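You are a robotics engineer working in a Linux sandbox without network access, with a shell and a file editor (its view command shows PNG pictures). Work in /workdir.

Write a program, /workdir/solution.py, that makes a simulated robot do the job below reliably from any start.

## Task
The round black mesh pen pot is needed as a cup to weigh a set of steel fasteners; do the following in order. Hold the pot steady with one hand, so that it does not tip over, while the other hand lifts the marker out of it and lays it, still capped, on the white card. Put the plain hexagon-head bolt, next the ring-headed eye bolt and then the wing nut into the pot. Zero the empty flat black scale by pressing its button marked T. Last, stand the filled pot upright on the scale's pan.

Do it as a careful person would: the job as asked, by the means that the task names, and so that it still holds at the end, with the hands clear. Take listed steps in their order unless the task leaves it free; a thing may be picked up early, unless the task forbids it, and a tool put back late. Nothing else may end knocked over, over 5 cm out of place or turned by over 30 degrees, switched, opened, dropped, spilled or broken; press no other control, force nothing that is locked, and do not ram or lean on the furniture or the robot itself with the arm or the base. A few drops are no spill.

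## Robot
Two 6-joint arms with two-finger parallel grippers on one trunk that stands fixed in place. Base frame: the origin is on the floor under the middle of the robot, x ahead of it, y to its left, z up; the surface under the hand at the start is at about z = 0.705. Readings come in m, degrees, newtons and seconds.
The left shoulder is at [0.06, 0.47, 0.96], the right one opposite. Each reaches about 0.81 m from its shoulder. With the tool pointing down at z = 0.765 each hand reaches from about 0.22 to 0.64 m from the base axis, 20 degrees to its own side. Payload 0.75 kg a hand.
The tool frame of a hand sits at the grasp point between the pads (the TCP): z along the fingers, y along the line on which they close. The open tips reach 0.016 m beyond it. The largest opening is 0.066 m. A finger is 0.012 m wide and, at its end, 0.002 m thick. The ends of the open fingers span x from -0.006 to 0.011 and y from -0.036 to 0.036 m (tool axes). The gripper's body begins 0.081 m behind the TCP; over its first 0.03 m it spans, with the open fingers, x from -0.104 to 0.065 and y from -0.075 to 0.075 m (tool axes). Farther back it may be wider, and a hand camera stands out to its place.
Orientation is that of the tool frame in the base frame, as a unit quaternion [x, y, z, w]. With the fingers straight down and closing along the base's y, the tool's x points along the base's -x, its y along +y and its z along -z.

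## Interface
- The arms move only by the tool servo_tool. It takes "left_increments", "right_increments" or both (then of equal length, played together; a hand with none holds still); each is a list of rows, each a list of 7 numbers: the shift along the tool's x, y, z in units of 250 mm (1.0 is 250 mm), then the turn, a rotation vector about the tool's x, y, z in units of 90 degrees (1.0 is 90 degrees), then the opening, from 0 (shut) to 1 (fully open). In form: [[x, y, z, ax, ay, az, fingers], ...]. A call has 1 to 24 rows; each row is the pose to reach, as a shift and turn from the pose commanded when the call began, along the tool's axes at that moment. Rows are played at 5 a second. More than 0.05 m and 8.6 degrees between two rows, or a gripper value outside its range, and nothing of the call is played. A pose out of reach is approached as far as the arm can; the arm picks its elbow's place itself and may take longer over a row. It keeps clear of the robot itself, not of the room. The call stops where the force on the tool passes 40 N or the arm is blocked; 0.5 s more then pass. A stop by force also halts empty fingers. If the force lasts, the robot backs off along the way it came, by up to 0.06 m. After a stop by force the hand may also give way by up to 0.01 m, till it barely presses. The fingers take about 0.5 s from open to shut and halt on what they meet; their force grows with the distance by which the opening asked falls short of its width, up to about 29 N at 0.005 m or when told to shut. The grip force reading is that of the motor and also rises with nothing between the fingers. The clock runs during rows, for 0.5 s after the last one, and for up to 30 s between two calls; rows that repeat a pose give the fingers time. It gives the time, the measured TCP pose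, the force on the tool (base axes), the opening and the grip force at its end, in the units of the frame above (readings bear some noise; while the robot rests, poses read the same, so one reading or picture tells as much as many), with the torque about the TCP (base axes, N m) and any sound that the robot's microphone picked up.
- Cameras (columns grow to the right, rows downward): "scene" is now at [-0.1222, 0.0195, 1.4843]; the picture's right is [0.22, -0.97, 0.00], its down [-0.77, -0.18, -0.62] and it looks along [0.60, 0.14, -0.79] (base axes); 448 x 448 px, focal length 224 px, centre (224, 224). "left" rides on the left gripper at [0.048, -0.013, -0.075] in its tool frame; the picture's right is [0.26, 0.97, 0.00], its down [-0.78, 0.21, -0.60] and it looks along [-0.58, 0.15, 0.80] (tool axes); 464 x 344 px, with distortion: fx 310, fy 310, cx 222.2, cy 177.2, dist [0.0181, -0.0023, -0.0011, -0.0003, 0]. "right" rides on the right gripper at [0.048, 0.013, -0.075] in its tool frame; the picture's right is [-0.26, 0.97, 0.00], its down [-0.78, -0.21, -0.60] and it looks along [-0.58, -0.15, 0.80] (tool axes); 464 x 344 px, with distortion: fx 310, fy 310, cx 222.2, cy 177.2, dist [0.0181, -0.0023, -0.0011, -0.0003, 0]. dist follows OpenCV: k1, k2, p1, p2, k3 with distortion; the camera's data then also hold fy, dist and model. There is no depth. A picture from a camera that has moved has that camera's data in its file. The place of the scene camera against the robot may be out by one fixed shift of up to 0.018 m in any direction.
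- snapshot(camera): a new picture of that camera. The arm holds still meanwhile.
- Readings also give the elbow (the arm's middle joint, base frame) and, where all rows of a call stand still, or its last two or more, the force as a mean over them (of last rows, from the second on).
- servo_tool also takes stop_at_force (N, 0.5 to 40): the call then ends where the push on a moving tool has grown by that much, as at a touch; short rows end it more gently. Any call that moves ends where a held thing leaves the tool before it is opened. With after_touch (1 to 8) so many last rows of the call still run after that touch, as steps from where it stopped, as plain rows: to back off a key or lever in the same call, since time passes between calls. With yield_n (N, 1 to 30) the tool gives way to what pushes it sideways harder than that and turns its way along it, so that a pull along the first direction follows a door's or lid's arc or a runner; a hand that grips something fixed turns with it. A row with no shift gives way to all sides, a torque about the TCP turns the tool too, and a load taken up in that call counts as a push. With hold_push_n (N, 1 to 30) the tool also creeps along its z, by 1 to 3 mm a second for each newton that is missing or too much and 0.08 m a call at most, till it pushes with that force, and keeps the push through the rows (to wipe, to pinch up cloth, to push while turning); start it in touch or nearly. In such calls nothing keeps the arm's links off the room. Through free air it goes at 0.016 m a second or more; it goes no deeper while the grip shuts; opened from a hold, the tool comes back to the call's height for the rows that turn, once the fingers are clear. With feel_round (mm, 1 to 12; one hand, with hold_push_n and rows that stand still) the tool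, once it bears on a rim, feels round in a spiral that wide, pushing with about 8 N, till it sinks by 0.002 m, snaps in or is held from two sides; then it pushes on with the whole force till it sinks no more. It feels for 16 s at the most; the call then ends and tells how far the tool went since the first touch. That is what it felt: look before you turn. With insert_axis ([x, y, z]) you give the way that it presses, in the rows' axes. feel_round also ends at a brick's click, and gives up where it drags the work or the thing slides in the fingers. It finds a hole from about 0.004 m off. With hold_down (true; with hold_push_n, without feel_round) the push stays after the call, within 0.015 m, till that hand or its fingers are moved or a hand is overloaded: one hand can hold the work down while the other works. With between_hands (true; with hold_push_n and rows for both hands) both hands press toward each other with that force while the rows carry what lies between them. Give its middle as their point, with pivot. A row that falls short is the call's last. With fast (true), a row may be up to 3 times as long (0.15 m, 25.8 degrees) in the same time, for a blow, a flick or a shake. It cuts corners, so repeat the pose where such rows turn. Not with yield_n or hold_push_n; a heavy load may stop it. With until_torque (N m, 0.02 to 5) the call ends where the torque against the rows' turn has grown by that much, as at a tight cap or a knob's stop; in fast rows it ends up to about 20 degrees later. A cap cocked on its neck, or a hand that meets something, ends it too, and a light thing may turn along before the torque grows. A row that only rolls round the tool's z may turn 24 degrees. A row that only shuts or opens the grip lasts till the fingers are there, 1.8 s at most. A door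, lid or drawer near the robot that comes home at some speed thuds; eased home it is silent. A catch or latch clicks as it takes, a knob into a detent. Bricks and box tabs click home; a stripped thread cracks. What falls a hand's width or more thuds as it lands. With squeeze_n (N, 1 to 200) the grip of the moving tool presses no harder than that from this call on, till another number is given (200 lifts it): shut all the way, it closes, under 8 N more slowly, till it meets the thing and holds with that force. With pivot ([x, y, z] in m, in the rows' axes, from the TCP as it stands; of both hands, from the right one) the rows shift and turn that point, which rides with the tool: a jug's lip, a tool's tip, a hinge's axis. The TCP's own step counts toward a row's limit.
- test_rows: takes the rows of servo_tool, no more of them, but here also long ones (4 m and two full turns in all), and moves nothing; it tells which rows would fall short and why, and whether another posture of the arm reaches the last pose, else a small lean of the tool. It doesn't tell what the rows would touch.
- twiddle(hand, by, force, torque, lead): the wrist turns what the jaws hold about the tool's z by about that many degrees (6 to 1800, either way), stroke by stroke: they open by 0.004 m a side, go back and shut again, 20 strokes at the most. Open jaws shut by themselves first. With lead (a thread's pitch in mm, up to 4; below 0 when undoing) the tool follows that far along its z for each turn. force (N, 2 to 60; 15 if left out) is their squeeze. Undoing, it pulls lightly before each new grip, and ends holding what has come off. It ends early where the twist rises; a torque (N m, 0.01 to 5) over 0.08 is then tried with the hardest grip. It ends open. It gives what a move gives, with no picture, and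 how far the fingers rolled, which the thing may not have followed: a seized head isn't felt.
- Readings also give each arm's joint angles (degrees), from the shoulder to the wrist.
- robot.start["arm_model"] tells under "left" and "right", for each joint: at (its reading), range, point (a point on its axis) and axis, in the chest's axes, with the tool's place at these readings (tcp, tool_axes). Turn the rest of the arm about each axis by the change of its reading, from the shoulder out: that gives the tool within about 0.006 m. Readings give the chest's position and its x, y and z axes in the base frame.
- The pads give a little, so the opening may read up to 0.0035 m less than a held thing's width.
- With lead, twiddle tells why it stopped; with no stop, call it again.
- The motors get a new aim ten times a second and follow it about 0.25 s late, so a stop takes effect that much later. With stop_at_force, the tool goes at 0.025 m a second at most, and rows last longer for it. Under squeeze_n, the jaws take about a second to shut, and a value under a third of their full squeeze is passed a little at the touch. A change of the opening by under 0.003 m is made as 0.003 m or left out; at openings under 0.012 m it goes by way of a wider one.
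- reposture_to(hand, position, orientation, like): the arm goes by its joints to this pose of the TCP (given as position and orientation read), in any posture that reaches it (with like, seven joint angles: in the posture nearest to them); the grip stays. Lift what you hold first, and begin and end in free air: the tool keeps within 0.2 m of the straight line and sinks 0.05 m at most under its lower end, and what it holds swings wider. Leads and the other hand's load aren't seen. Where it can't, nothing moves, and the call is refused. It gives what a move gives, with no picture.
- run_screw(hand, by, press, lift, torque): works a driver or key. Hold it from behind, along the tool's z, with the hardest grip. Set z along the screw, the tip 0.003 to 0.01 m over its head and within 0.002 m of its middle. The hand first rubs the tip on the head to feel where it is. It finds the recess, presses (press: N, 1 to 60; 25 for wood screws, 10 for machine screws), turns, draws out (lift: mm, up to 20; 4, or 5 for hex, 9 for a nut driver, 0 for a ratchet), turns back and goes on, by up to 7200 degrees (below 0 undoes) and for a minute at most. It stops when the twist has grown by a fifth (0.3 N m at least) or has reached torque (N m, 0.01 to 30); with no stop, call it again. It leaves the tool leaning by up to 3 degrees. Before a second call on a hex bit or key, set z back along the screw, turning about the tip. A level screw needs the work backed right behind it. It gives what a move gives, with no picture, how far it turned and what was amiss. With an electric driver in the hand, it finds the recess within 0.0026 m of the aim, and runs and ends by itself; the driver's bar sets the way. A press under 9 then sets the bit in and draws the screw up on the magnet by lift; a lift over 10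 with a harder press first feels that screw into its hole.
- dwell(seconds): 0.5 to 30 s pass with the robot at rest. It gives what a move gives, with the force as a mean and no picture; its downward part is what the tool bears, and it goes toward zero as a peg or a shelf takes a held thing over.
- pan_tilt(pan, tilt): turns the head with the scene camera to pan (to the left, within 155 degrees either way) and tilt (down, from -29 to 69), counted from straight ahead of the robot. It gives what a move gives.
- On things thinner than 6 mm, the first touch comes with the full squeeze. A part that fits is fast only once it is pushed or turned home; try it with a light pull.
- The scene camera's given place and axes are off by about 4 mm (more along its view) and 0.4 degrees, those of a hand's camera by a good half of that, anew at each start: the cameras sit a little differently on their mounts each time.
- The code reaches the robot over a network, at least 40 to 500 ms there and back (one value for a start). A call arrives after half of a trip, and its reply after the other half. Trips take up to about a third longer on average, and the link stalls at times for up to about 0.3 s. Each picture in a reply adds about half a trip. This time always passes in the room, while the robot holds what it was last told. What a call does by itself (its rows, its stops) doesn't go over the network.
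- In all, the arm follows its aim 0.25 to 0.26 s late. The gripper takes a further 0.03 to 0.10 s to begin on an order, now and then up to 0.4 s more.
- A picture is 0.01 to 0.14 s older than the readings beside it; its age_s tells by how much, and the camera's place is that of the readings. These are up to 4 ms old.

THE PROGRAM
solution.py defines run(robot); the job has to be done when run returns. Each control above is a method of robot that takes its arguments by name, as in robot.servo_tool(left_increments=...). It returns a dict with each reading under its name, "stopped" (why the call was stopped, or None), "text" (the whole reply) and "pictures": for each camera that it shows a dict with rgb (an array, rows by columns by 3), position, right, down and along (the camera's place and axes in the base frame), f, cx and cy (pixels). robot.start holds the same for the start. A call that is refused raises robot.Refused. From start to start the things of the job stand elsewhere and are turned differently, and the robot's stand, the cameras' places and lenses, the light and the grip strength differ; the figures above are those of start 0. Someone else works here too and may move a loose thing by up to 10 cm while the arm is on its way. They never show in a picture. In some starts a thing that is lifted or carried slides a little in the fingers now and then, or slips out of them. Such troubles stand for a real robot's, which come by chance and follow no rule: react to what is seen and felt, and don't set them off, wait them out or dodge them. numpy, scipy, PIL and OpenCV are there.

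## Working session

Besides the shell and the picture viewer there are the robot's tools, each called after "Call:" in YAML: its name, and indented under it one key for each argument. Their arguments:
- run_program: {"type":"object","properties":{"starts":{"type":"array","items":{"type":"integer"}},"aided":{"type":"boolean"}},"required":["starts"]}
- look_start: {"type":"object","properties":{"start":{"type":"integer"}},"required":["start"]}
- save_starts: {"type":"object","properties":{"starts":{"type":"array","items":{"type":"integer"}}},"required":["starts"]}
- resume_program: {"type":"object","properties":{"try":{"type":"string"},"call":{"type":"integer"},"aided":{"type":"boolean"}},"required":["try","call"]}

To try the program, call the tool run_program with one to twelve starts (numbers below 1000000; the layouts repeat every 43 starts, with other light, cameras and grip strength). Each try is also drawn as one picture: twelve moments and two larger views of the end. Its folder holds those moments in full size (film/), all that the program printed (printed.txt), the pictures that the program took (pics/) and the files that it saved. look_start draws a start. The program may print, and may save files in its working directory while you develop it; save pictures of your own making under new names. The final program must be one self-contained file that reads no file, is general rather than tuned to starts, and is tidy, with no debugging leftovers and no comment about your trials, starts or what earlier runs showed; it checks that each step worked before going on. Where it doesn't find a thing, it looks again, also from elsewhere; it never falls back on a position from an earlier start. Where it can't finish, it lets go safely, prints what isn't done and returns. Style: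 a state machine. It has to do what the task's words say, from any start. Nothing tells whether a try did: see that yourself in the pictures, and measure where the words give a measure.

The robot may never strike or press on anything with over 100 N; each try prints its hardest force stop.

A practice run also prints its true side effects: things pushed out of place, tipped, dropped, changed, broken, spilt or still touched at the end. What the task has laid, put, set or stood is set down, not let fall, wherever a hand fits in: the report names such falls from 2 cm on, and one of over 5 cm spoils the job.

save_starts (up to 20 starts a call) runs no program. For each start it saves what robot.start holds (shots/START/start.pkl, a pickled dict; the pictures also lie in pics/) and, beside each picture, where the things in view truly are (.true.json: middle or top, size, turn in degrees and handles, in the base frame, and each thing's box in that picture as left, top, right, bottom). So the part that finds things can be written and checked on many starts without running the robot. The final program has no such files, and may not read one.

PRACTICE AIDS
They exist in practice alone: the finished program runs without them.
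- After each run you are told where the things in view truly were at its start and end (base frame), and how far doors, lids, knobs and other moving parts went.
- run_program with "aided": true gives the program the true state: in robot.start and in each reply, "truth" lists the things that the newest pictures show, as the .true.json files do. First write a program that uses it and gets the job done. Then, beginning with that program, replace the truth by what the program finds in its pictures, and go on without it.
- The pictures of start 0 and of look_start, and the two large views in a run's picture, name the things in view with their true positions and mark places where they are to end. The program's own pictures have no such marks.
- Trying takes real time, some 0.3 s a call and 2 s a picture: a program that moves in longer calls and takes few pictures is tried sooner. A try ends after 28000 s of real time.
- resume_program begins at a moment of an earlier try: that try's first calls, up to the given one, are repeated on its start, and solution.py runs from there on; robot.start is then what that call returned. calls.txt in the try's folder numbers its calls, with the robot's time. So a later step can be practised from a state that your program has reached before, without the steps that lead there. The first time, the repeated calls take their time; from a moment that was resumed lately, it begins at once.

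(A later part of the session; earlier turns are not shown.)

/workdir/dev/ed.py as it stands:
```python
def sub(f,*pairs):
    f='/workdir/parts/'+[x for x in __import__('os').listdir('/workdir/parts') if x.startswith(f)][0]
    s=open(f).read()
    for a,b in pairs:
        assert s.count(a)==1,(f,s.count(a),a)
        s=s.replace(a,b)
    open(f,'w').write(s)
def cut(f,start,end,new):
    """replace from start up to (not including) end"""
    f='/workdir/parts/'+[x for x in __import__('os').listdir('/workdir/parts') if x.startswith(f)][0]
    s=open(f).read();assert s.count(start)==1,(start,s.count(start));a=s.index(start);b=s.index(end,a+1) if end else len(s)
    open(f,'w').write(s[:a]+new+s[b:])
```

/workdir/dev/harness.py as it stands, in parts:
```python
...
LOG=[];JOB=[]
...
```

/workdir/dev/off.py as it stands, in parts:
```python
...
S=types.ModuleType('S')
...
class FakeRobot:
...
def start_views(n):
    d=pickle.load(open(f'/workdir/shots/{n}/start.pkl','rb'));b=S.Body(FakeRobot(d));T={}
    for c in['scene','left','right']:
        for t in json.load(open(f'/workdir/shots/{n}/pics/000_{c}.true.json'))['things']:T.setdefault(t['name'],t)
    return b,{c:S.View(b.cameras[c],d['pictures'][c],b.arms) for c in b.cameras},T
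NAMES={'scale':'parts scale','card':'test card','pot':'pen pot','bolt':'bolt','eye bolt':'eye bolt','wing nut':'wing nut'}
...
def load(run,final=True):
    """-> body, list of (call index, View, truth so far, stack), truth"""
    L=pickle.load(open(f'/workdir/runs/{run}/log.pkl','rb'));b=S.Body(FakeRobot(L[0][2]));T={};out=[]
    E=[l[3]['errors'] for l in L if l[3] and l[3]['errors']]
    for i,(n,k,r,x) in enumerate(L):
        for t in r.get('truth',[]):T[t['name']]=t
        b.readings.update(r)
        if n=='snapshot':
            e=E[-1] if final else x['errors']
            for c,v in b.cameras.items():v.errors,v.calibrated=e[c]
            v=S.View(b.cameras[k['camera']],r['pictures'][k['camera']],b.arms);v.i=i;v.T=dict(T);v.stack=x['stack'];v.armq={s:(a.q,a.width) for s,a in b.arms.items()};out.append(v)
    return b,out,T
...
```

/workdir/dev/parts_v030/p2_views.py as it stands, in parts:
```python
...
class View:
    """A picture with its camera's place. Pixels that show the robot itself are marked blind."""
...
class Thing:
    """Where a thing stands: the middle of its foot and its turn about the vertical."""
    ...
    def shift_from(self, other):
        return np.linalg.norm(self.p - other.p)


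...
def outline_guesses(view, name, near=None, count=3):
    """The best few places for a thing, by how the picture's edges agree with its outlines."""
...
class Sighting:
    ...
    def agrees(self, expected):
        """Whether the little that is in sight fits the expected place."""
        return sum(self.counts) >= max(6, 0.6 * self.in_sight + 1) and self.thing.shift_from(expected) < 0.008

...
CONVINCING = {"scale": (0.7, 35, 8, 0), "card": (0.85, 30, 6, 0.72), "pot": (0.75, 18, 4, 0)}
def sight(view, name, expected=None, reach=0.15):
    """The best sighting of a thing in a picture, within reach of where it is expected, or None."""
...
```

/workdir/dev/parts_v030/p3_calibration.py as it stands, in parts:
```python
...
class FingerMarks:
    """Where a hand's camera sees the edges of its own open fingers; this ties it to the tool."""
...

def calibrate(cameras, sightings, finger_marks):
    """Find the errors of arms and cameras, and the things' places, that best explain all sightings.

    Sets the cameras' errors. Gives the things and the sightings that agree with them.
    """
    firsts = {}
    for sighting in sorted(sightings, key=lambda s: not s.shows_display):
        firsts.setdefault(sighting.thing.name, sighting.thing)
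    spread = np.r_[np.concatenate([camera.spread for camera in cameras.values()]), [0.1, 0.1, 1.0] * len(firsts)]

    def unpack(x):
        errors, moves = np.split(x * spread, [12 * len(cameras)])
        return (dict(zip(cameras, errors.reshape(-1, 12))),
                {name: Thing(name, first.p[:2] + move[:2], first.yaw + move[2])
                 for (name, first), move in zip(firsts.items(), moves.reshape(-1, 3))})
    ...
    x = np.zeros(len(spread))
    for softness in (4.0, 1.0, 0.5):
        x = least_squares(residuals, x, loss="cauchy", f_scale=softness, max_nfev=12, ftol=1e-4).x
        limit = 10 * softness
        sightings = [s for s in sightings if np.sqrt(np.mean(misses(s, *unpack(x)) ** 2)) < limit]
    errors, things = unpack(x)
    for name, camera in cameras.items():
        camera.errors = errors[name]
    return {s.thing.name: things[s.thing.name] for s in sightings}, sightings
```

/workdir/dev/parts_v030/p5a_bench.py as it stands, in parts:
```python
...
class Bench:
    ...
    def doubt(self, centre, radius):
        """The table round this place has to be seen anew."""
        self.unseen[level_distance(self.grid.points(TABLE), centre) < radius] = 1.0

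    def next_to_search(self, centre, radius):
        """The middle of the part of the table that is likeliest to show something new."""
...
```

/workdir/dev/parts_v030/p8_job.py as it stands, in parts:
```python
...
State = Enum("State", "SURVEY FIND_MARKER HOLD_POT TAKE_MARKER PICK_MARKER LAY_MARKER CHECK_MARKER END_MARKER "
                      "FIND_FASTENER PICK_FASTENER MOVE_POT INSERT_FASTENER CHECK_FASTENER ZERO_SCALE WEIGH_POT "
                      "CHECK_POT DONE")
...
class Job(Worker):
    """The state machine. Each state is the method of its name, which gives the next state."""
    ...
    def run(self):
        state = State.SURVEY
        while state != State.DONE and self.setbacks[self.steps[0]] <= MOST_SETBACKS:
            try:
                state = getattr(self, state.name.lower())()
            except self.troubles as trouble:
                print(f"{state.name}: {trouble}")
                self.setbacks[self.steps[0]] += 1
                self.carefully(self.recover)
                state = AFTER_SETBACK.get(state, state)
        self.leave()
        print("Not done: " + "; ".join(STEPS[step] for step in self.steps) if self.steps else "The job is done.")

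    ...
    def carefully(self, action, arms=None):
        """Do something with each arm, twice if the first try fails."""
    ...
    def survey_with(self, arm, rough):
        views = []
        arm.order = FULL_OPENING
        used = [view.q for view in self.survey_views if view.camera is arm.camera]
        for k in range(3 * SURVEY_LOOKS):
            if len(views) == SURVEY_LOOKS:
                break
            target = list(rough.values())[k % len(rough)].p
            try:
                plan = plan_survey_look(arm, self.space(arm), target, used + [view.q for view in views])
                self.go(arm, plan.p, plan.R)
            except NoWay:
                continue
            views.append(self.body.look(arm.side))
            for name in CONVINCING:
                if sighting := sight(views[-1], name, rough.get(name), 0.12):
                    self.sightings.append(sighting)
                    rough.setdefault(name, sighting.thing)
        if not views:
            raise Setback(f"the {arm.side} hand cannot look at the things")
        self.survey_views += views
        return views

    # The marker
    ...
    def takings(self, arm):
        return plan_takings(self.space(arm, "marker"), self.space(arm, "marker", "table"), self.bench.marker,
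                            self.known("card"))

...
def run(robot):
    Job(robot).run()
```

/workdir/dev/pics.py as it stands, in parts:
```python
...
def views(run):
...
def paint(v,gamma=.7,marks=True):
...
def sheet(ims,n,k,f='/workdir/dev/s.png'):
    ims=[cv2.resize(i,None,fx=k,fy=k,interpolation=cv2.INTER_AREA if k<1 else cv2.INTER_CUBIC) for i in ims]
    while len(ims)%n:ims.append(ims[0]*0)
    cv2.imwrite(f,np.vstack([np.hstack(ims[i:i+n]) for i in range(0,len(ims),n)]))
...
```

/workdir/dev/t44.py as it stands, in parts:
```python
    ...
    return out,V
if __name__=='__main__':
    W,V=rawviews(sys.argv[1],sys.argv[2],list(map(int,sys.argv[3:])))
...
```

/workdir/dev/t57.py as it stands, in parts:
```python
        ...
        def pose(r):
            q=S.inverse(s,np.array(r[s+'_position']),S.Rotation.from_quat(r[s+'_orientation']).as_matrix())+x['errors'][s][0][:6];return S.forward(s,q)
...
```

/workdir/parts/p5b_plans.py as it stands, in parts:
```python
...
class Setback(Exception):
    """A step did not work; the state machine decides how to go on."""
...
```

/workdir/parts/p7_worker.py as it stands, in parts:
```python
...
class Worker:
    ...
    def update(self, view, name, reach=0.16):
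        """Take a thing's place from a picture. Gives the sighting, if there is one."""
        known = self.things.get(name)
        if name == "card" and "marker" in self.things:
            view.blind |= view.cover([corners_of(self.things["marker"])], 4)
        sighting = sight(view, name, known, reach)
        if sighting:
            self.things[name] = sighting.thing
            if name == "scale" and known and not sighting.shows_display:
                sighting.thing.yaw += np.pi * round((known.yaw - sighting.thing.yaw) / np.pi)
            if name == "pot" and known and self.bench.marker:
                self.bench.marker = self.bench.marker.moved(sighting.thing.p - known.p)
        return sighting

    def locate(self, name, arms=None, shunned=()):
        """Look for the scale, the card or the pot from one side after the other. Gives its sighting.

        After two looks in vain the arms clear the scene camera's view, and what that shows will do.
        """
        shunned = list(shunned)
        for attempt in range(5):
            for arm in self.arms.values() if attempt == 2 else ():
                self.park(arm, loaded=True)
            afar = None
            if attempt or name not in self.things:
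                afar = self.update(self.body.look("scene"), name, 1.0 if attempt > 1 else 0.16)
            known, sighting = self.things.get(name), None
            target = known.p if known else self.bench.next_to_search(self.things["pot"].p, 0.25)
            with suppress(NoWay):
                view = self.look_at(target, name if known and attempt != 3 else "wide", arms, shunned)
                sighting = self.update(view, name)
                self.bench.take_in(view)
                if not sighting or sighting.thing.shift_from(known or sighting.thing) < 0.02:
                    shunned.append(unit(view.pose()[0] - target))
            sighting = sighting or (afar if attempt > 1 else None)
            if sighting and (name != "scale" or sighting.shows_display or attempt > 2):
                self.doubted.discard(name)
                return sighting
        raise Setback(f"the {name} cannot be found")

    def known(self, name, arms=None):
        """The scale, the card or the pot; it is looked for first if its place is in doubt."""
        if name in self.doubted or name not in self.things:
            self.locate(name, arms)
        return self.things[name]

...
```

View /workdir/dev/s.png

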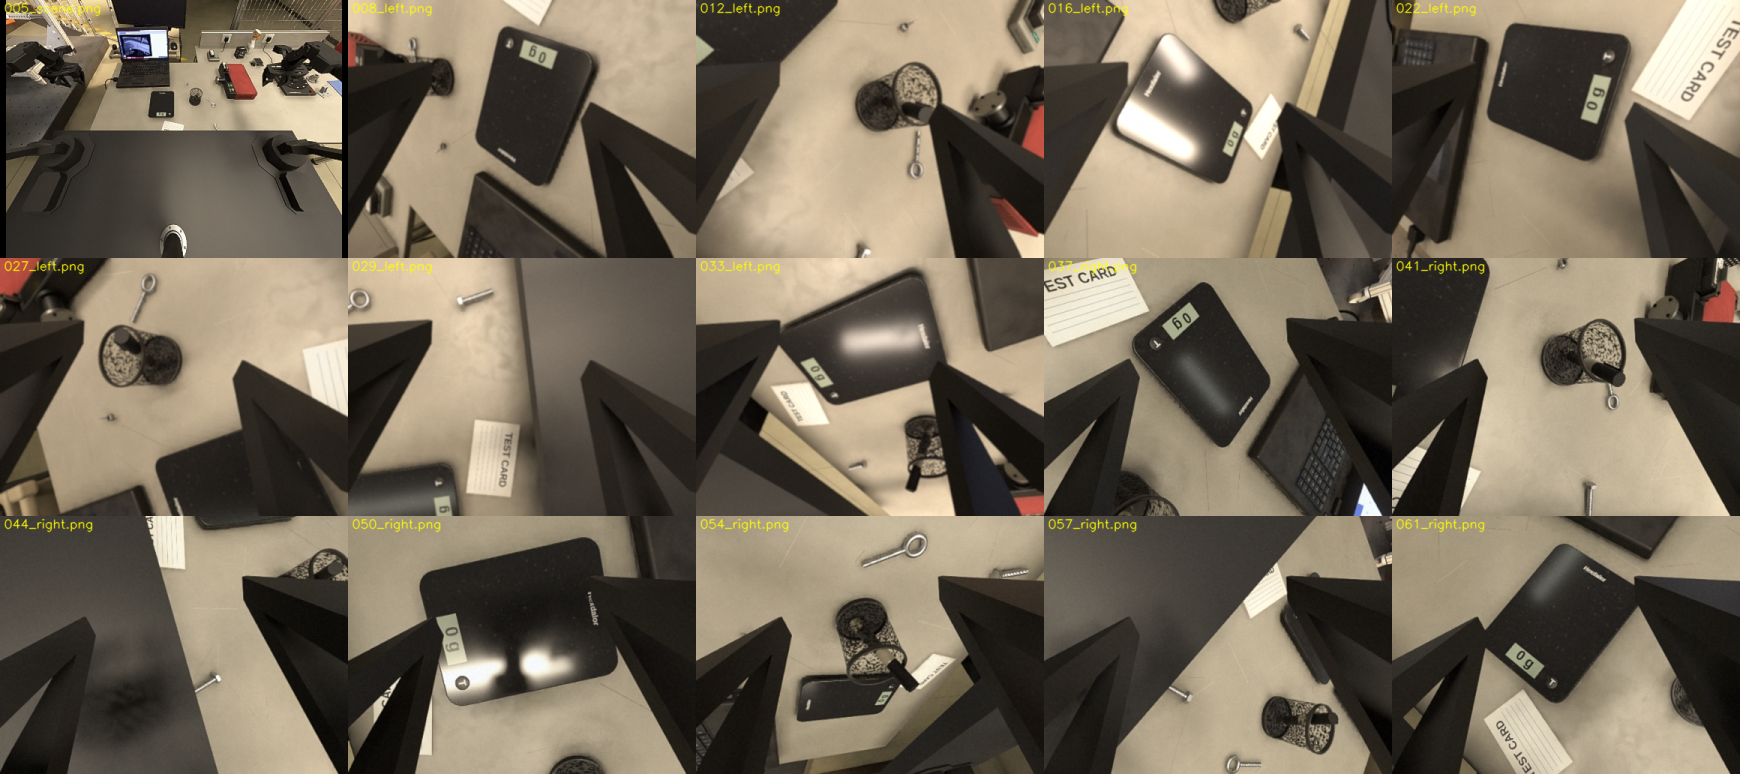

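```bash
cd /workdir/dev; cp -r ../parts parts_v035; python3 - <<'E'
from ed import *
sub('p3',('''def calibrate(cameras, sightings, finger_marks):
    """Find the errors of arms and cameras, and the things' places, that best explain all sightings.

    Sets the cameras' errors. Gives the things and the sightings that agree with them.
    """
    firsts = {}
''','''def borne_out(sightings):
    """The sightings with which another one of the same thing roughly agrees."""
    return [s for s in sightings
            if sum(other.thing.name == s.thing.name and other.thing.shift_from(s.thing) < 0.08
                   for other in sightings) > 1]


def calibrate(cameras, sightings, finger_marks):
    """Find the errors of arms and cameras, and the things' places, that best explain all sightings.

    Sets the cameras' errors. Gives the things and the sightings that agree with them.
    """
    sightings, firsts = borne_out(sightings), {}
'''),('''    return {s.thing.name: things[s.thing.name] for s in sightings}, sightings''',
'''    return {s.thing.name: things[s.thing.name] for s in borne_out(sightings)}, sightings'''))
sub('p8',('''            for name in CONVINCING:
                if sighting := sight(views[-1], name, rough.get(name), 0.12):
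                    self.sightings.append(sighting)
                    rough.setdefault(name, sighting.thing)
        if not views:
            raise Setback(f"the {arm.side} hand cannot look at the things")
        self.survey_views += views
        return views
''','''            self.note_sightings(views[-1], rough)
        if not views:
            raise Setback(f"the {arm.side} hand cannot look at the things")
        self.survey_views += views
        return views

    def note_sightings(self, view, rough):
        """The things are sought near their rough places; the faint card also elsewhere, till two pictures agree."""
        self.sightings += [s for name, thing in rough.items() if (s := sight(view, name, thing, 0.12))]
        if all(s.thing.name != "card" for s in borne_out(self.sightings)):
            if sighting := sight(view, "card"):
                self.sightings = [s for s in self.sightings if s.view is not view or s.thing.name != "card"]
                self.sightings.append(sighting)
                rough["card"] = sighting.thing
'''),
('''                self.setbacks[self.steps[0]] += 1
                self.carefully(self.recover)
''','''                self.setbacks[self.steps[0]] += 1
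                if isinstance(trouble, NoWay) and self.steps[0] == "marker":
                    self.doubted.add("card")
                self.carefully(self.recover)
'''))
sub('p7',('''                return sighting
        raise Setback(f"the {name} cannot be found")
''','''                return sighting
        if name == "card" and "marker" not in self.things:
            self.things.pop(name, None)   # the next search goes over the whole table
        raise Setback(f"the {name} cannot be found")
'''))
E
cat > t59.py <<'E'
"""survey replay of logged runs: card sightings under the present rule"""
from off import *
import multiprocessing as mp
def one(run):
    try:
        L=pickle.load(open(run+'/log.pkl','rb'));r=FakeRobot(L[0][2]);r.Refused=KeyError;j=S.Job(r);b=j.body;V=[]
        for n,k,rr,x in L[1:]:
            if 'survey' not in x['stack']:break
            b.readings.update(rr)
            if n=='snapshot':V.append(S.View(b.cameras[k['camera']],rr['pictures'][k['camera']],b.arms))
        old=x['things'].get('card')
        scene=V[0];j.sightings+=[s for name in S.CONVINCING if (s:=S.sight(scene,name))]
        rough={name:S.outline_guesses(scene,name)[0] for name in('scale','pot')};rough.update({s.thing.name:s.thing for s in j.sightings})
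        insc='card' in rough
        for v in V[1:]:j.note_sightings(v,rough)
        things,kept=S.calibrate(b.cameras,j.sightings,{s:S.FingerMarks([v for v in V if v.camera.name==s]) for s in S.SIDES})
        c=[s for s in j.sightings if s.thing.name=='card'];nk=sum(s in kept for s in c)
        d={n:round(1000*np.linalg.norm(t.p-x['things'][n][0])) if n in x['things'] else None for n,t in things.items()}
        return '%s L%d scene=%d card %d kept %d  diffs %s'%(run.split('/')[-1],int(run.split('start')[-1])%43,insc,len(c),nk,d)
    except Exception as e:return run+repr(e)
if __name__=='__main__':
    runs=sorted(sum([glob.glob('/workdir/runs/%s*'%a) for a in sys.argv[1:]],[]))
    with mp.Pool(2) as p:
        for s in p.imap(one,runs):print(s,flush=True)
E
OMP_NUM_THREADS=1 OPENBLAS_NUM_THREADS=1 timeout 570 python3 t59.py 036 033 030 028 025 > o0.txt; cat o0.txt
```

```text
025_start313 L12 scene=0 card 3 kept 3  diffs {'scale': 0, 'pot': 0, 'card': 0}
025_start314 L13 scene=1 card 12 kept 12  diffs {'scale': 0, 'card': 0, 'pot': 0}
025_start315 L14 scene=1 card 8 kept 8  diffs {'scale': 0, 'card': 0, 'pot': 0}
025_start316 L15 scene=1 card 3 kept 3  diffs {'scale': 0, 'card': 0, 'pot': 0}
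025_start317 L16 scene=0 card 7 kept 7  diffs {'scale': 0, 'pot': 0, 'card': 0}
025_start318 L17 scene=1 card 8 kept 8  diffs {'scale': 0, 'card': 0, 'pot': 0}
025_start319 L18 scene=1 card 9 kept 9  diffs {'scale': 0, 'card': 0, 'pot': 0}
025_start320 L19 scene=1 card 8 kept 8  diffs {'scale': 0, 'card': 0, 'pot': 0}
025_start321 L20 scene=1 card 5 kept 5  diffs {'scale': 0, 'card': 0, 'pot': 0}
025_start322 L21 scene=0 card 6 kept 6  diffs {'scale': 1, 'pot': 1, 'card': 1}
025_start323 L22 scene=1 card 8 kept 8  diffs {'scale': 0, 'card': 0, 'pot': 0}
025_start324 L23 scene=1 card 11 kept 11  diffs {'scale': 0, 'card': 0, 'pot': 0}
028_start325 L24 scene=1 card 6 kept 6  diffs {'scale': 0, 'card': 0, 'pot': 0}
028_start326 L25 scene=0 card 4 kept 4  diffs {'scale': 0, 'pot': 0, 'card': 0}
028_start327 L26 scene=1 card 10 kept 10  diffs {'scale': 0, 'card': 0, 'pot': 0}
028_start328 L27 scene=1 card 12 kept 12  diffs {'scale': 0, 'card': 0, 'pot': 0}
028_start329 L28 scene=0 card 4 kept 4  diffs {'scale': 0, 'pot': 0, 'card': 0}
028_start330 L29 scene=1 card 7 kept 7  diffs {'scale': 0, 'card': 0, 'pot': 0}
028_start331 L30 scene=1 card 13 kept 13  diffs {'scale': 0, 'card': 0, 'pot': 0}
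028_start332 L31 scene=1 card 12 kept 12  diffs {'scale': 0, 'card': 0, 'pot': 0}
028_start333 L32 scene=1 card 7 kept 7  diffs {'scale': 0, 'card': 0, 'pot': 0}
028_start334 L33 scene=0 card 5 kept 5  diffs {'scale': 0, 'pot': 0, 'card': 0}
028_start335 L34 scene=0 card 5 kept 5  diffs {'scale': 0, 'pot': 0, 'card': 0}
028_start336 L35 scene=0 card 3 kept 3  diffs {'scale': 0, 'pot': 0, 'card': 0}
030_start337 L36 scene=1 card 10 kept 10  diffs {'scale': 0, 'card': 0, 'pot': 0}
030_start338 L37 scene=1 card 8 kept 8  diffs {'scale': 0, 'card': 0, 'pot': 0}
030_start339 L38 scene=1 card 9 kept 9  diffs {'scale': 0, 'card': 0, 'pot': 0}
030_start340 L39 scene=0 card 5 kept 4  diffs {'scale': 1, 'pot': 1, 'card': 0}
030_start341 L40 scene=1 card 9 kept 9  diffs {'scale': 0, 'card': 0, 'pot': 0}
030_start342 L41 scene=1 card 9 kept 9  diffs {'scale': 0, 'card': 0, 'pot': 0}
030_start343 L42 scene=1 card 9 kept 9  diffs {'scale': 0, 'card': 0, 'pot': 0}
030_start346 L2 scene=1 card 5 kept 5  diffs {'scale': 0, 'card': 0, 'pot': 0}
030_start352 L8 scene=0 card 5 kept 5  diffs {'scale': 0, 'pot': 0, 'card': 0}
030_start354 L10 scene=1 card 10 kept 10  diffs {'scale': 0, 'card': 0, 'pot': 0}
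030_start369 L25 scene=0 card 2 kept 2  diffs {'scale': 0, 'pot': 0, 'card': 0}
030_start373 L29 scene=1 card 7 kept 7  diffs {'scale': 0, 'card': 0, 'pot': 0}
033_start380 L36 scene=1 card 5 kept 5  diffs {'scale': 0, 'card': 0, 'pot': 0}
033_start381 L37 scene=0 card 6 kept 6  diffs {'scale': 0, 'pot': 0, 'card': 0}
033_start382 L38 scene=1 card 6 kept 6  diffs {'scale': 0, 'card': 0, 'pot': 0}
033_start383 L39 scene=0 card 4 kept 3  diffs {'scale': 0, 'pot': 0, 'card': 0}
033_start384 L40 scene=1 card 7 kept 7  diffs {'scale': 0, 'card': 0, 'pot': 0}
033_start385 L41 scene=1 card 10 kept 10  diffs {'scale': 0, 'card': 0, 'pot': 0}
033_start386 L42 scene=1 card 8 kept 8  diffs {'scale': 0, 'card': 0, 'pot': 0}
033_start387 L0 scene=0 card 6 kept 6  diffs {'scale': 0, 'pot': 0, 'card': 0}
033_start388 L1 scene=0 card 4 kept 4  diffs {'scale': 0, 'pot': 0, 'card': 0}
033_start389 L2 scene=1 card 7 kept 7  diffs {'scale': 0, 'card': 0, 'pot': 0}
033_start390 L3 scene=1 card 8 kept 8  diffs {'scale': 0, 'card': 0, 'pot': 0}
033_start391 L4 scene=1 card 9 kept 9  diffs {'scale': 0, 'card': 0, 'pot': 0}
036_start399 L12 scene=0 card 3 kept 3  diffs {'scale': 0, 'pot': 0, 'card': 0}
```

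```bash
cd /workdir/dev; python3 - <<'E'
from ed import *
sub('p8',('''        if all(s.thing.name != "card" for s in borne_out(self.sightings)):
            if sighting := sight(view, "card"):
                self.sightings = [s for s in self.sightings if s.view is not view or s.thing.name != "card"]
                self.sightings.append(sighting)
                rough["card"] = sighting.thing
''','''        cards = [s for s in self.sightings if s.thing.name == "card"]
        if not borne_out(cards) and all(s.view is not view for s in cards) and (card := sight(view, "card")):
            self.sightings.append(card)
            rough["card"] = card.thing
'''))
s=open('t58.py').read()
s=s.replace('''for v in V[1:]:
    for name in S.CONVINCING:
        if s:=S.sight(v,name,rough.get(name),.12):sg.append(s);rough.setdefault(name,s.thing)
''','''j.sightings=sg
for v in V[1:]:j.note_sightings(v,rough)
''')
open('t58.py','w').write(s)
E
python3 t58.py 035_start399 036_start399; cat mk.py stop1.py build.py
```

```text
3 [ 0.206 -0.146  0.705] 90 False
6 [0.261 0.006 0.705] 76 True
7 [0.252 0.028 0.705] 75 True
8 [0.24  0.001 0.705] 76 True
14 [0.244 0.008 0.705] 75 True
{'scale': (array([0.423, 0.08 , 0.705]), 0), 'pot': (array([ 0.454, -0.15 ,  0.705]), 0), 'card': (array([0.248, 0.004, 0.705]), 76)}
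{'scale': (array([0.423, 0.08 , 0.705]), 0), 'pot': (array([ 0.454, -0.15 ,  0.705]), 0), 'card': (array([0.248, 0.004, 0.705]), 76), 'wing nut': (array([ 0.605, -0.106,  0.705]), 166), 'bolt': (array([ 0.241, -0.261,  0.705]), 196), 'eye bolt': (array([ 0.441, -0.263,  0.705]), 30)} [ 0.413 -0.15   0.836]
left 54 2.3603924079569154
left NoWay('the left hand has no way to hold the pot beside the other hand')
right 19 2.140342081640245
9.743444050549334
# dev hook: the marker alone
def _end(self):
    if holder := self.holding("pot"):
        self.park(self.body.other(holder));self.put_back(holder)
    return State.DONE
Job.end_marker=_end
# dev hook: stop at the first plan for the pot
_hold=Job.hold_pot
def _h(self):
    try:
        for arm in self.arms.values():
            try:
                t=self.takings(self.body.other(arm));print(arm.side,'holds; takings',len(t.cost),t.cost.min().round(1),end=' ')
                print(plan_hold(self.space(arm,"pot"),self.things["pot"],self.bench.marker,t).cost)
            except NoWay as e:print(arm.side,e)
        m=self.bench.marker;print(m.top,m.axis,m.score,{n:t.p for n,t in self.things.items()})
        self.body.look('scene')
    finally:return State.DONE
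Job.hold_pot=_h
import glob,sys
s='\n\n'.join(open(f).read() for f in sorted(glob.glob('/workdir/parts/p*.py')))
for extra in sys.argv[1:]: s+='\n\n'+open(f'/workdir/dev/{extra}.py').read()
open('/workdir/solution.py','w').write(s.rstrip('\n')+'\n')
compile(s,'solution','exec');print(len(s.splitlines()),'lines')
```

```bash
cd /workdir/dev; cat > nocard.py <<'E'
# dev hook: the card is unknown after the survey, then wrongly placed
_survey=Job.survey
def _s(self):
    state=_survey(self)
    true=self.things.pop("card");unseen=self.bench.unseen.copy();n0=sum(l[0]=='snapshot' for l in LOG)
    for k in range(6):
        try:
            c=self.known("card");print('found',k,'off',round(1000*c.shift_from(true)),'pics',sum(l[0]=='snapshot' for l in LOG)-n0);break
        except Setback as e:print(e)
    self.bench.unseen=unseen
    self.things["card"]=Thing("card",(0.127,-0.272),1.55)
    return state
Job.survey=_s
E
python3 build.py nocard mk harness
```

```text
2478 lines
```

Call:
run_program:
  starts: [399,369,336,383]
  aided: true

```text
start 399: the program ran to its end; ended at 366 s after 141 calls; force stops 0; side effects: none; picture: runs/037_start399/film.png
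truly, at the start (base frame, m): pen pot middle [0.45, -0.15, 0.754], turned -90.0 degrees; marker middle [0.439, -0.15, 0.768], turned -180.0 degrees; test card middle [0.245, 0.005, 0.706], turned 76.0 degrees; eye bolt middle [0.437, -0.262, 0.709], turned 30.0 degrees; parts scale tare button middle [0.334, 0.025, 0.724], slid to -0.0 (shut 0.0, open 0.002); parts scale pan top [0.438, 0.08, 0.723], turned -90.0 degrees; marker cap middle [0.419, -0.15, 0.816], turned -180.0 degrees; parts scale middle [0.42, 0.08, 0.714], turned -90.0 degrees; scanner power key middle [0.498, -0.411, 0.775], slid to -0.0 (shut 0.0, open 0.002); scanner scan key middle [0.538, -0.411, 0.775], slid to -0.0 (shut 0.0, open 0.002); battery latch middle [0.705, -0.406, 0.811], turned to 0.0 degrees (shut 0.0, open 90.0)
truly, at the end (base frame, m): pen pot middle [0.452, -0.148, 0.754], turned -92.0 degrees; marker middle [0.249, 0.0, 0.716], turned -16.0 degrees; test card middle [0.248, 0.006, 0.706], turned 76.0 degrees; eye bolt middle [0.437, -0.262, 0.709], turned 30.0 degrees; wing nut middle [0.604, -0.107, 0.715], turned -21.0 degrees; parts scale tare button middle [0.334, 0.025, 0.724], slid to -0.0 (shut 0.0, open 0.002); parts scale pan top [0.438, 0.08, 0.723], turned -90.0 degrees; red scanner panel middle [0.62, -0.451, 0.755], turned -90.0 degrees
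truly, parts that move: parts scale tare button slides from 0 (shut) to 2 (open) mm: -0 at the start, -0 to -0 on the way, -0 at the end; scanner power key slides from 0 (shut) to 2 (open) mm: -0 at the start, -0 to -0 on the way, -0 at the end; scanner scan key slides from 0 (shut) to 2 (open) mm: -0 at the start, -0 to -0 on the way, -0 at the end; battery latch turns from 0 (shut) to 90 (open) degrees: 0 at the start, 0 to 0 on the way, 0 at the end; laptop space key slides from 0 (shut) to 2 (open) mm: -0 at the start, -0 to -0 on the way, -0 at the end; laptop lid turns from 0 (shut) to 110 (open) degrees: 110.2 at the start, 110.2 to 110.2 on the way, 110.2 at the end; laptop enter key slides from 0 (shut) to 2 (open) mm: -0 at the start, -0 to -0 on the way, -0 at the end
found 0 off 2 pics 10
HOLD_POT: the left hand has no way to take the marker to the card
HOLD_POT: the card cannot be found
Not done: the marker is not on the card; the bolt is not in the pot; the eye bolt is not in the pot; the wing nut is not in the pot; the scale is not zeroed; the pot is not on the scale
calls 142 pics 50 cpu 60 moves 0

start 369: the program ran to its end; ended at 578 s after 241 calls; force stops 0; side effects: none; picture: runs/037_start369/film.png
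truly, at the start (base frame, m): pen pot middle [0.45, 0.05, 0.754], turned -90.0 degrees; marker middle [0.439, 0.05, 0.768], turned -180.0 degrees; test card middle [0.223, 0.089, 0.706], turned -66.0 degrees; bolt middle [0.287, -0.049, 0.714], turned -125.0 degrees; eye bolt middle [0.401, -0.064, 0.709], turned 128.0 degrees; wing nut middle [0.688, 0.188, 0.715], turned -41.0 degrees; parts scale pan top [0.438, 0.28, 0.723], turned -90.0 degrees; marker cap middle [0.419, 0.05, 0.816], turned -180.0 degrees; parts scale middle [0.42, 0.28, 0.714], turned -90.0 degrees; scanner power key middle [0.498, -0.211, 0.775], slid to -0.0 (shut 0.0, open 0.002); scanner scan key middle [0.538, -0.211, 0.775], slid to -0.0 (shut 0.0, open 0.002); laptop enter key middle [0.742, 0.36, 0.738], slid to -0.0 (shut 0.0, open 0.002); battery latch middle [0.705, -0.206, 0.811], turned to 0.0 degrees (shut 0.0, open 90.0); red scanner panel middle [0.62, -0.251, 0.755], turned -90.0 degrees; laptop middle [0.714, 0.468, 0.725], turned -87.0 degrees; laptop space key middle [0.698, 0.495, 0.738], slid to -0.0 (shut 0.0, open 0.002)
truly, at the end (base frame, m): pen pot middle [0.449, 0.042, 0.754], turned -82.0 degrees; marker middle [0.226, 0.1, 0.716], turned 38.0 degrees; test card middle [0.229, 0.092, 0.706], turned -67.0 degrees; bolt middle [0.287, -0.049, 0.714], turned -125.0 degrees; eye bolt middle [0.401, -0.064, 0.709], turned 128.0 degrees; parts scale pan top [0.438, 0.28, 0.723], turned -90.0 degrees; parts scale middle [0.42, 0.28, 0.714], turned -90.0 degrees; scanner power key middle [0.498, -0.211, 0.775], slid to -0.0 (shut 0.0, open 0.002); lens shutter middle [0.607, -0.376, 0.742], slid to 0.0 (shut 0.0, open 0.034)
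truly, parts that move: scanner power key slides from 0 (shut) to 2 (open) mm: -0 at the start, -0 to -0 on the way, -0 at the end; scanner scan key slides from 0 (shut) to 2 (open) mm: -0 at the start, -0 to -0 on the way, -0 at the end; laptop enter key slides from 0 (shut) to 2 (open) mm: -0 at the start, -0 to -0 on the way, -0 at the end; battery latch turns from 0 (shut) to 90 (open) degrees: 0 at the start, 0 to 0 on the way, 0 at the end; laptop space key slides from 0 (shut) to 2 (open) mm: -0 at the start, -0 to -0 on the way, -0 at the end; parts scale tare button slides from 0 (shut) to 2 (open) mm: -0 at the start, -0 to -0 on the way, -0 at the end; laptop lid turns from 0 (shut) to 110 (open) degrees: 110.2 at the start, 110.2 to 110.2 on the way, 110.2 at the end; laptop escape key slides from 0 (shut) to 2 (open) mm: -0 at the start, -0 to -0 on the way, -0 at the end
found 0 off 1 pics 6
HOLD_POT: the left hand has no way to take the marker to the card
HOLD_POT: the card cannot be found
HOLD_POT: the card cannot be found
HOLD_POT: the card cannot be found
HOLD_POT: the card cannot be found
Not done: the marker is not on the card; the bolt is not in the pot; the eye bolt is not in the pot; the wing nut is not in the pot; the scale is not zeroed; the pot is not on the scale
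calls 242 pics 104 cpu 108 moves 0

start 336: the program ran to its end; ended at 378 s after 153 calls; force stops 0; side effects: none; picture: runs/037_start336/film.png
truly, at the start (base frame, m): pen pot middle [0.495, 0.071, 0.754], turned -45.0 degrees; marker middle [0.487, 0.063, 0.768], turned -135.0 degrees; test card middle [0.252, -0.018, 0.706], turned 49.0 degrees; bolt middle [0.429, -0.074, 0.714], turned -174.0 degrees; eye bolt middle [0.524, -0.128, 0.709], turned 27.0 degrees; wing nut middle [0.513, 0.278, 0.715], turned -169.0 degrees; parts scale pan top [0.324, 0.225, 0.723], turned -45.0 degrees; marker cap middle [0.473, 0.049, 0.816], turned -135.0 degrees; parts scale middle [0.311, 0.212, 0.714], turned -45.0 degrees; scanner power key middle [0.714, -0.08, 0.775], slid to -0.0 (shut 0.0, open 0.002)
truly, at the end (base frame, m): pen pot middle [0.494, 0.073, 0.754], turned -48.0 degrees; marker middle [0.25, -0.003, 0.716], turned 90.0 degrees; test card middle [0.253, -0.017, 0.706], turned 49.0 degrees; bolt middle [0.429, -0.074, 0.714], turned -174.0 degrees; eye bolt middle [0.524, -0.128, 0.709], turned 27.0 degrees; parts scale pan top [0.324, 0.225, 0.723], turned -45.0 degrees; laptop space key middle [0.355, 0.561, 0.738], slid to -0.0 (shut 0.0, open 0.002); laptop middle [0.385, 0.553, 0.725], turned -42.0 degrees; laptop enter key middle [0.482, 0.497, 0.738], slid to -0.0 (shut 0.0, open 0.002); laptop lid middle [0.533, 0.671, 0.872], turned to 110.2 degrees (shut 0.0, open 110.0); parts scale middle [0.311, 0.212, 0.714], turned -45.0 degrees
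truly, parts that move: scanner power key slides from 0 (shut) to 2 (open) mm: -0 at the start, -0 to -0 on the way, -0 at the end; laptop space key slides from 0 (shut) to 2 (open) mm: -0 at the start, -0 to -0 on the way, -0 at the end; laptop lid turns from 0 (shut) to 110 (open) degrees: 110.2 at the start, 110.2 to 110.2 on the way, 110.2 at the end; laptop enter key slides from 0 (shut) to 2 (open) mm: -0 at the start, -0 to -0 on the way, -0 at the end; parts scale tare button slides from 0 (shut) to 2 (open) mm: -0 at the start, -0 to -0 on the way, -0 at the end; scanner scan key slides from 0 (shut) to 2 (open) mm: -0 at the start, -0 to -0 on the way, -0 at the end; battery latch turns from 0 (shut) to 90 (open) degrees: 0 at the start, 0 to 0 on the way, 0 at the end; laptop power key slides from 0 (shut) to 2 (open) mm: -0 at the start, -0 to -0 on the way, -0 at the end
found 0 off 1 pics 8
HOLD_POT: the left hand has no way to take the marker to the card
HOLD_POT: the card cannot be found
Not done: the marker is not on the card; the bolt is not in the pot; the eye bolt is not in the pot; the wing nut is not in the pot; the scale is not zeroed; the pot is not on the scale
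calls 154 pics 52 cpu 59 moves 0

start 383: the program ran to its end; ended at 329 s after 142 calls; force stops 0; side effects: none; picture: runs/037_start383/film.png
truly, at the start (base frame, m): pen pot middle [0.45, 0.05, 0.754], turned -90.0 degrees; test card middle [0.246, 0.032, 0.706], turned -91.0 degrees; bolt middle [0.257, -0.161, 0.714], turned -42.0 degrees; eye bolt middle [0.411, -0.059, 0.709], turned -123.0 degrees; wing nut middle [0.565, 0.116, 0.715], turned -68.0 degrees; parts scale tare button middle [0.334, 0.225, 0.724], slid to -0.0 (shut 0.0, open 0.002); parts scale pan top [0.438, 0.28, 0.723], turned -90.0 degrees; parts scale middle [0.42, 0.28, 0.714], turned -90.0 degrees; scanner power key middle [0.498, -0.211, 0.775], slid to -0.0 (shut 0.0, open 0.002); scanner scan key middle [0.538, -0.211, 0.775], slid to -0.0 (shut 0.0, open 0.002)
truly, at the end (base frame, m): pen pot middle [0.449, 0.043, 0.754], turned -81.0 degrees; marker middle [0.255, 0.04, 0.716], turned 15.0 degrees; test card middle [0.251, 0.033, 0.706], turned -91.0 degrees; bolt middle [0.257, -0.161, 0.714], turned -42.0 degrees; eye bolt middle [0.411, -0.059, 0.709], turned -123.0 degrees; parts scale pan top [0.438, 0.28, 0.723], turned -90.0 degrees; parts scale middle [0.42, 0.28, 0.714], turned -90.0 degrees; scanner power key middle [0.498, -0.211, 0.775], slid to -0.0 (shut 0.0, open 0.002); lens shutter middle [0.607, -0.376, 0.742], slid to 0.0 (shut 0.0, open 0.034)
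truly, parts that move: parts scale tare button slides from 0 (shut) to 2 (open) mm: -0 at the start, -0 to -0 on the way, -0 at the end; scanner power key slides from 0 (shut) to 2 (open) mm: -0 at the start, -0 to -0 on the way, -0 at the end; scanner scan key slides from 0 (shut) to 2 (open) mm: -0 at the start, -0 to -0 on the way, -0 at the end; laptop space key slides from 0 (shut) to 2 (open) mm: -0 at the start, -0 to -0 on the way, -0 at the end; laptop lid turns from 0 (shut) to 110 (open) degrees: 110.2 at the start, 110.2 to 110.2 on the way, 110.2 at the end; battery latch turns from 0 (shut) to 90 (open) degrees: 0 at the start, 0 to 0 on the way, 0 at the end; laptop power key slides from 0 (shut) to 2 (open) mm: -0 at the start, -0 to -0 on the way, -0 at the end; lens shutter slides from 0 (shut) to 34 (open) mm: 0 at the start, 0 to 0 on the way, 0 at the end
found 0 off 3 pics 8
HOLD_POT: the left hand has no way to take the marker to the card
HOLD_POT: the card cannot be found
Not done: the marker is not on the card; the bolt is not in the pot; the eye bolt is not in the pot; the wing nut is not in the pot; the scale is not zeroed; the pot is not on the scale
calls 143 pics 48 cpu 55 moves 0
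```

```bash
cd /workdir/dev; python3 - <<'E'
from off import *
import pics
V=pics.views('037_start369')
sel=[v for v in V.values() if 'locate' in v.stack and 'known' in v.stack and v.camera.name!='scene']
for v in sel:
    p,R=v.pose();d=R[:,2];t=p+d*(S.TABLE-p[2])/d[2];print(v.i,v.camera.name,t[:2],v.stack[-1],'card' in v.things)
pics.sheet([pics.paint(v,marks=False) for v in sel[:28]],7,.55)
E
```

```text
47 left [0.441 0.081] _s False
50 left [0.424 0.284] _s False
54 left [0.304 0.267] _s False
68 right [ 0.148 -0.297] hold_pot True
71 right [ 0.108 -0.313] hold_pot True
75 right [ 0.173 -0.271] hold_pot True
78 right [ 0.078 -0.295] hold_pot True
82 right [ 0.162 -0.24 ] hold_pot True
97 left [0.485 0.067] hold_pot False
100 left [0.448 0.277] hold_pot False
104 left [0.293 0.247] hold_pot False
107 left [0.559 0.289] hold_pot False
110 left [0.731 0.107] hold_pot False
117 left [0.435 0.288] hold_pot False
121 right [ 0.476 -0.225] hold_pot False
125 left [0.425 0.069] hold_pot False
128 left [0.478 0.367] hold_pot False
132 right [ 0.676 -0.179] hold_pot False
150 left [0.435 0.2  ] hold_pot False
153 left [0.337 0.356] hold_pot False
157 right [ 0.203 -0.21 ] hold_pot False
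160 right [ 0.394 -0.382] hold_pot False
164 left [0.549 0.245] hold_pot False
178 left [0.354 0.232] hold_pot False
181 left [0.497 0.104] hold_pot False
185 left [0.474 0.439] hold_pot False
188 left [0.39  0.348] hold_pot False
193 right [ 0.188 -0.04 ] hold_pot False
```

View /workdir/dev/s.png

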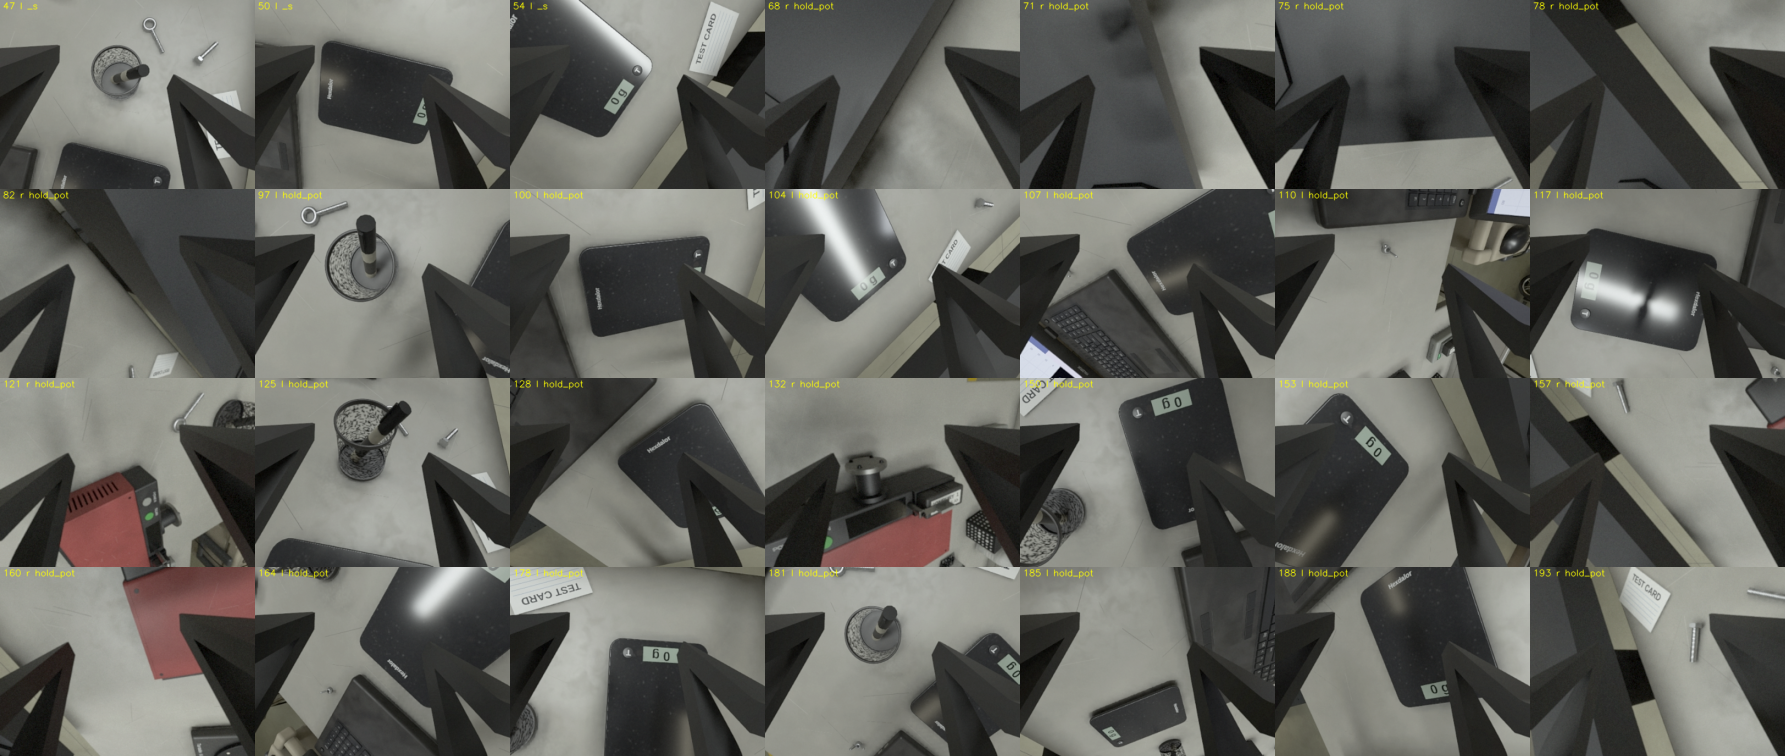

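```bash
cd /workdir/dev; python3 - <<'E'
from ed import *
sub('p7',('''        After two looks in vain the arms clear the scene camera's view, and what that shows will do.
        """
        shunned = list(shunned)
        for attempt in range(5):
''','''        After two looks in vain the arms clear the scene camera's view, and what that shows will do.
        A thing whose place is not known is sought all over the table.
        """
        shunned, centre = list(shunned), self.things["pot"].p
        if name not in self.things:
            self.bench.doubt(centre, 1.0)
        for attempt in range(5 if name in self.things else 14):
'''),('''self.bench.next_to_search(self.things["pot"].p, 0.25)
''','''self.bench.next_to_search(centre, 0.25)
'''),('''                if not sighting or sighting.thing.shift_from(known or sighting.thing) < 0.02:
''','''                if known and (not sighting or sighting.thing.shift_from(known) < 0.02):
'''),('''            self.things.pop(name, None)   # the next search goes over the whole table
''','''            self.things.pop(name, None)
'''))
E
cat >> nocard.py <<'E'
def _h(self):
    n0=sum(l[0]=='snapshot' for l in LOG)
    try:
        for arm in self.arms.values():self.takings(arm)
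    finally:print('pics',sum(l[0]=='snapshot' for l in LOG)-n0,self.things.get('card') and self.things['card'].p)
    return State.DONE
Job.hold_pot=_h
E
python3 build.py nocard harness
```

```text
2480 lines
```

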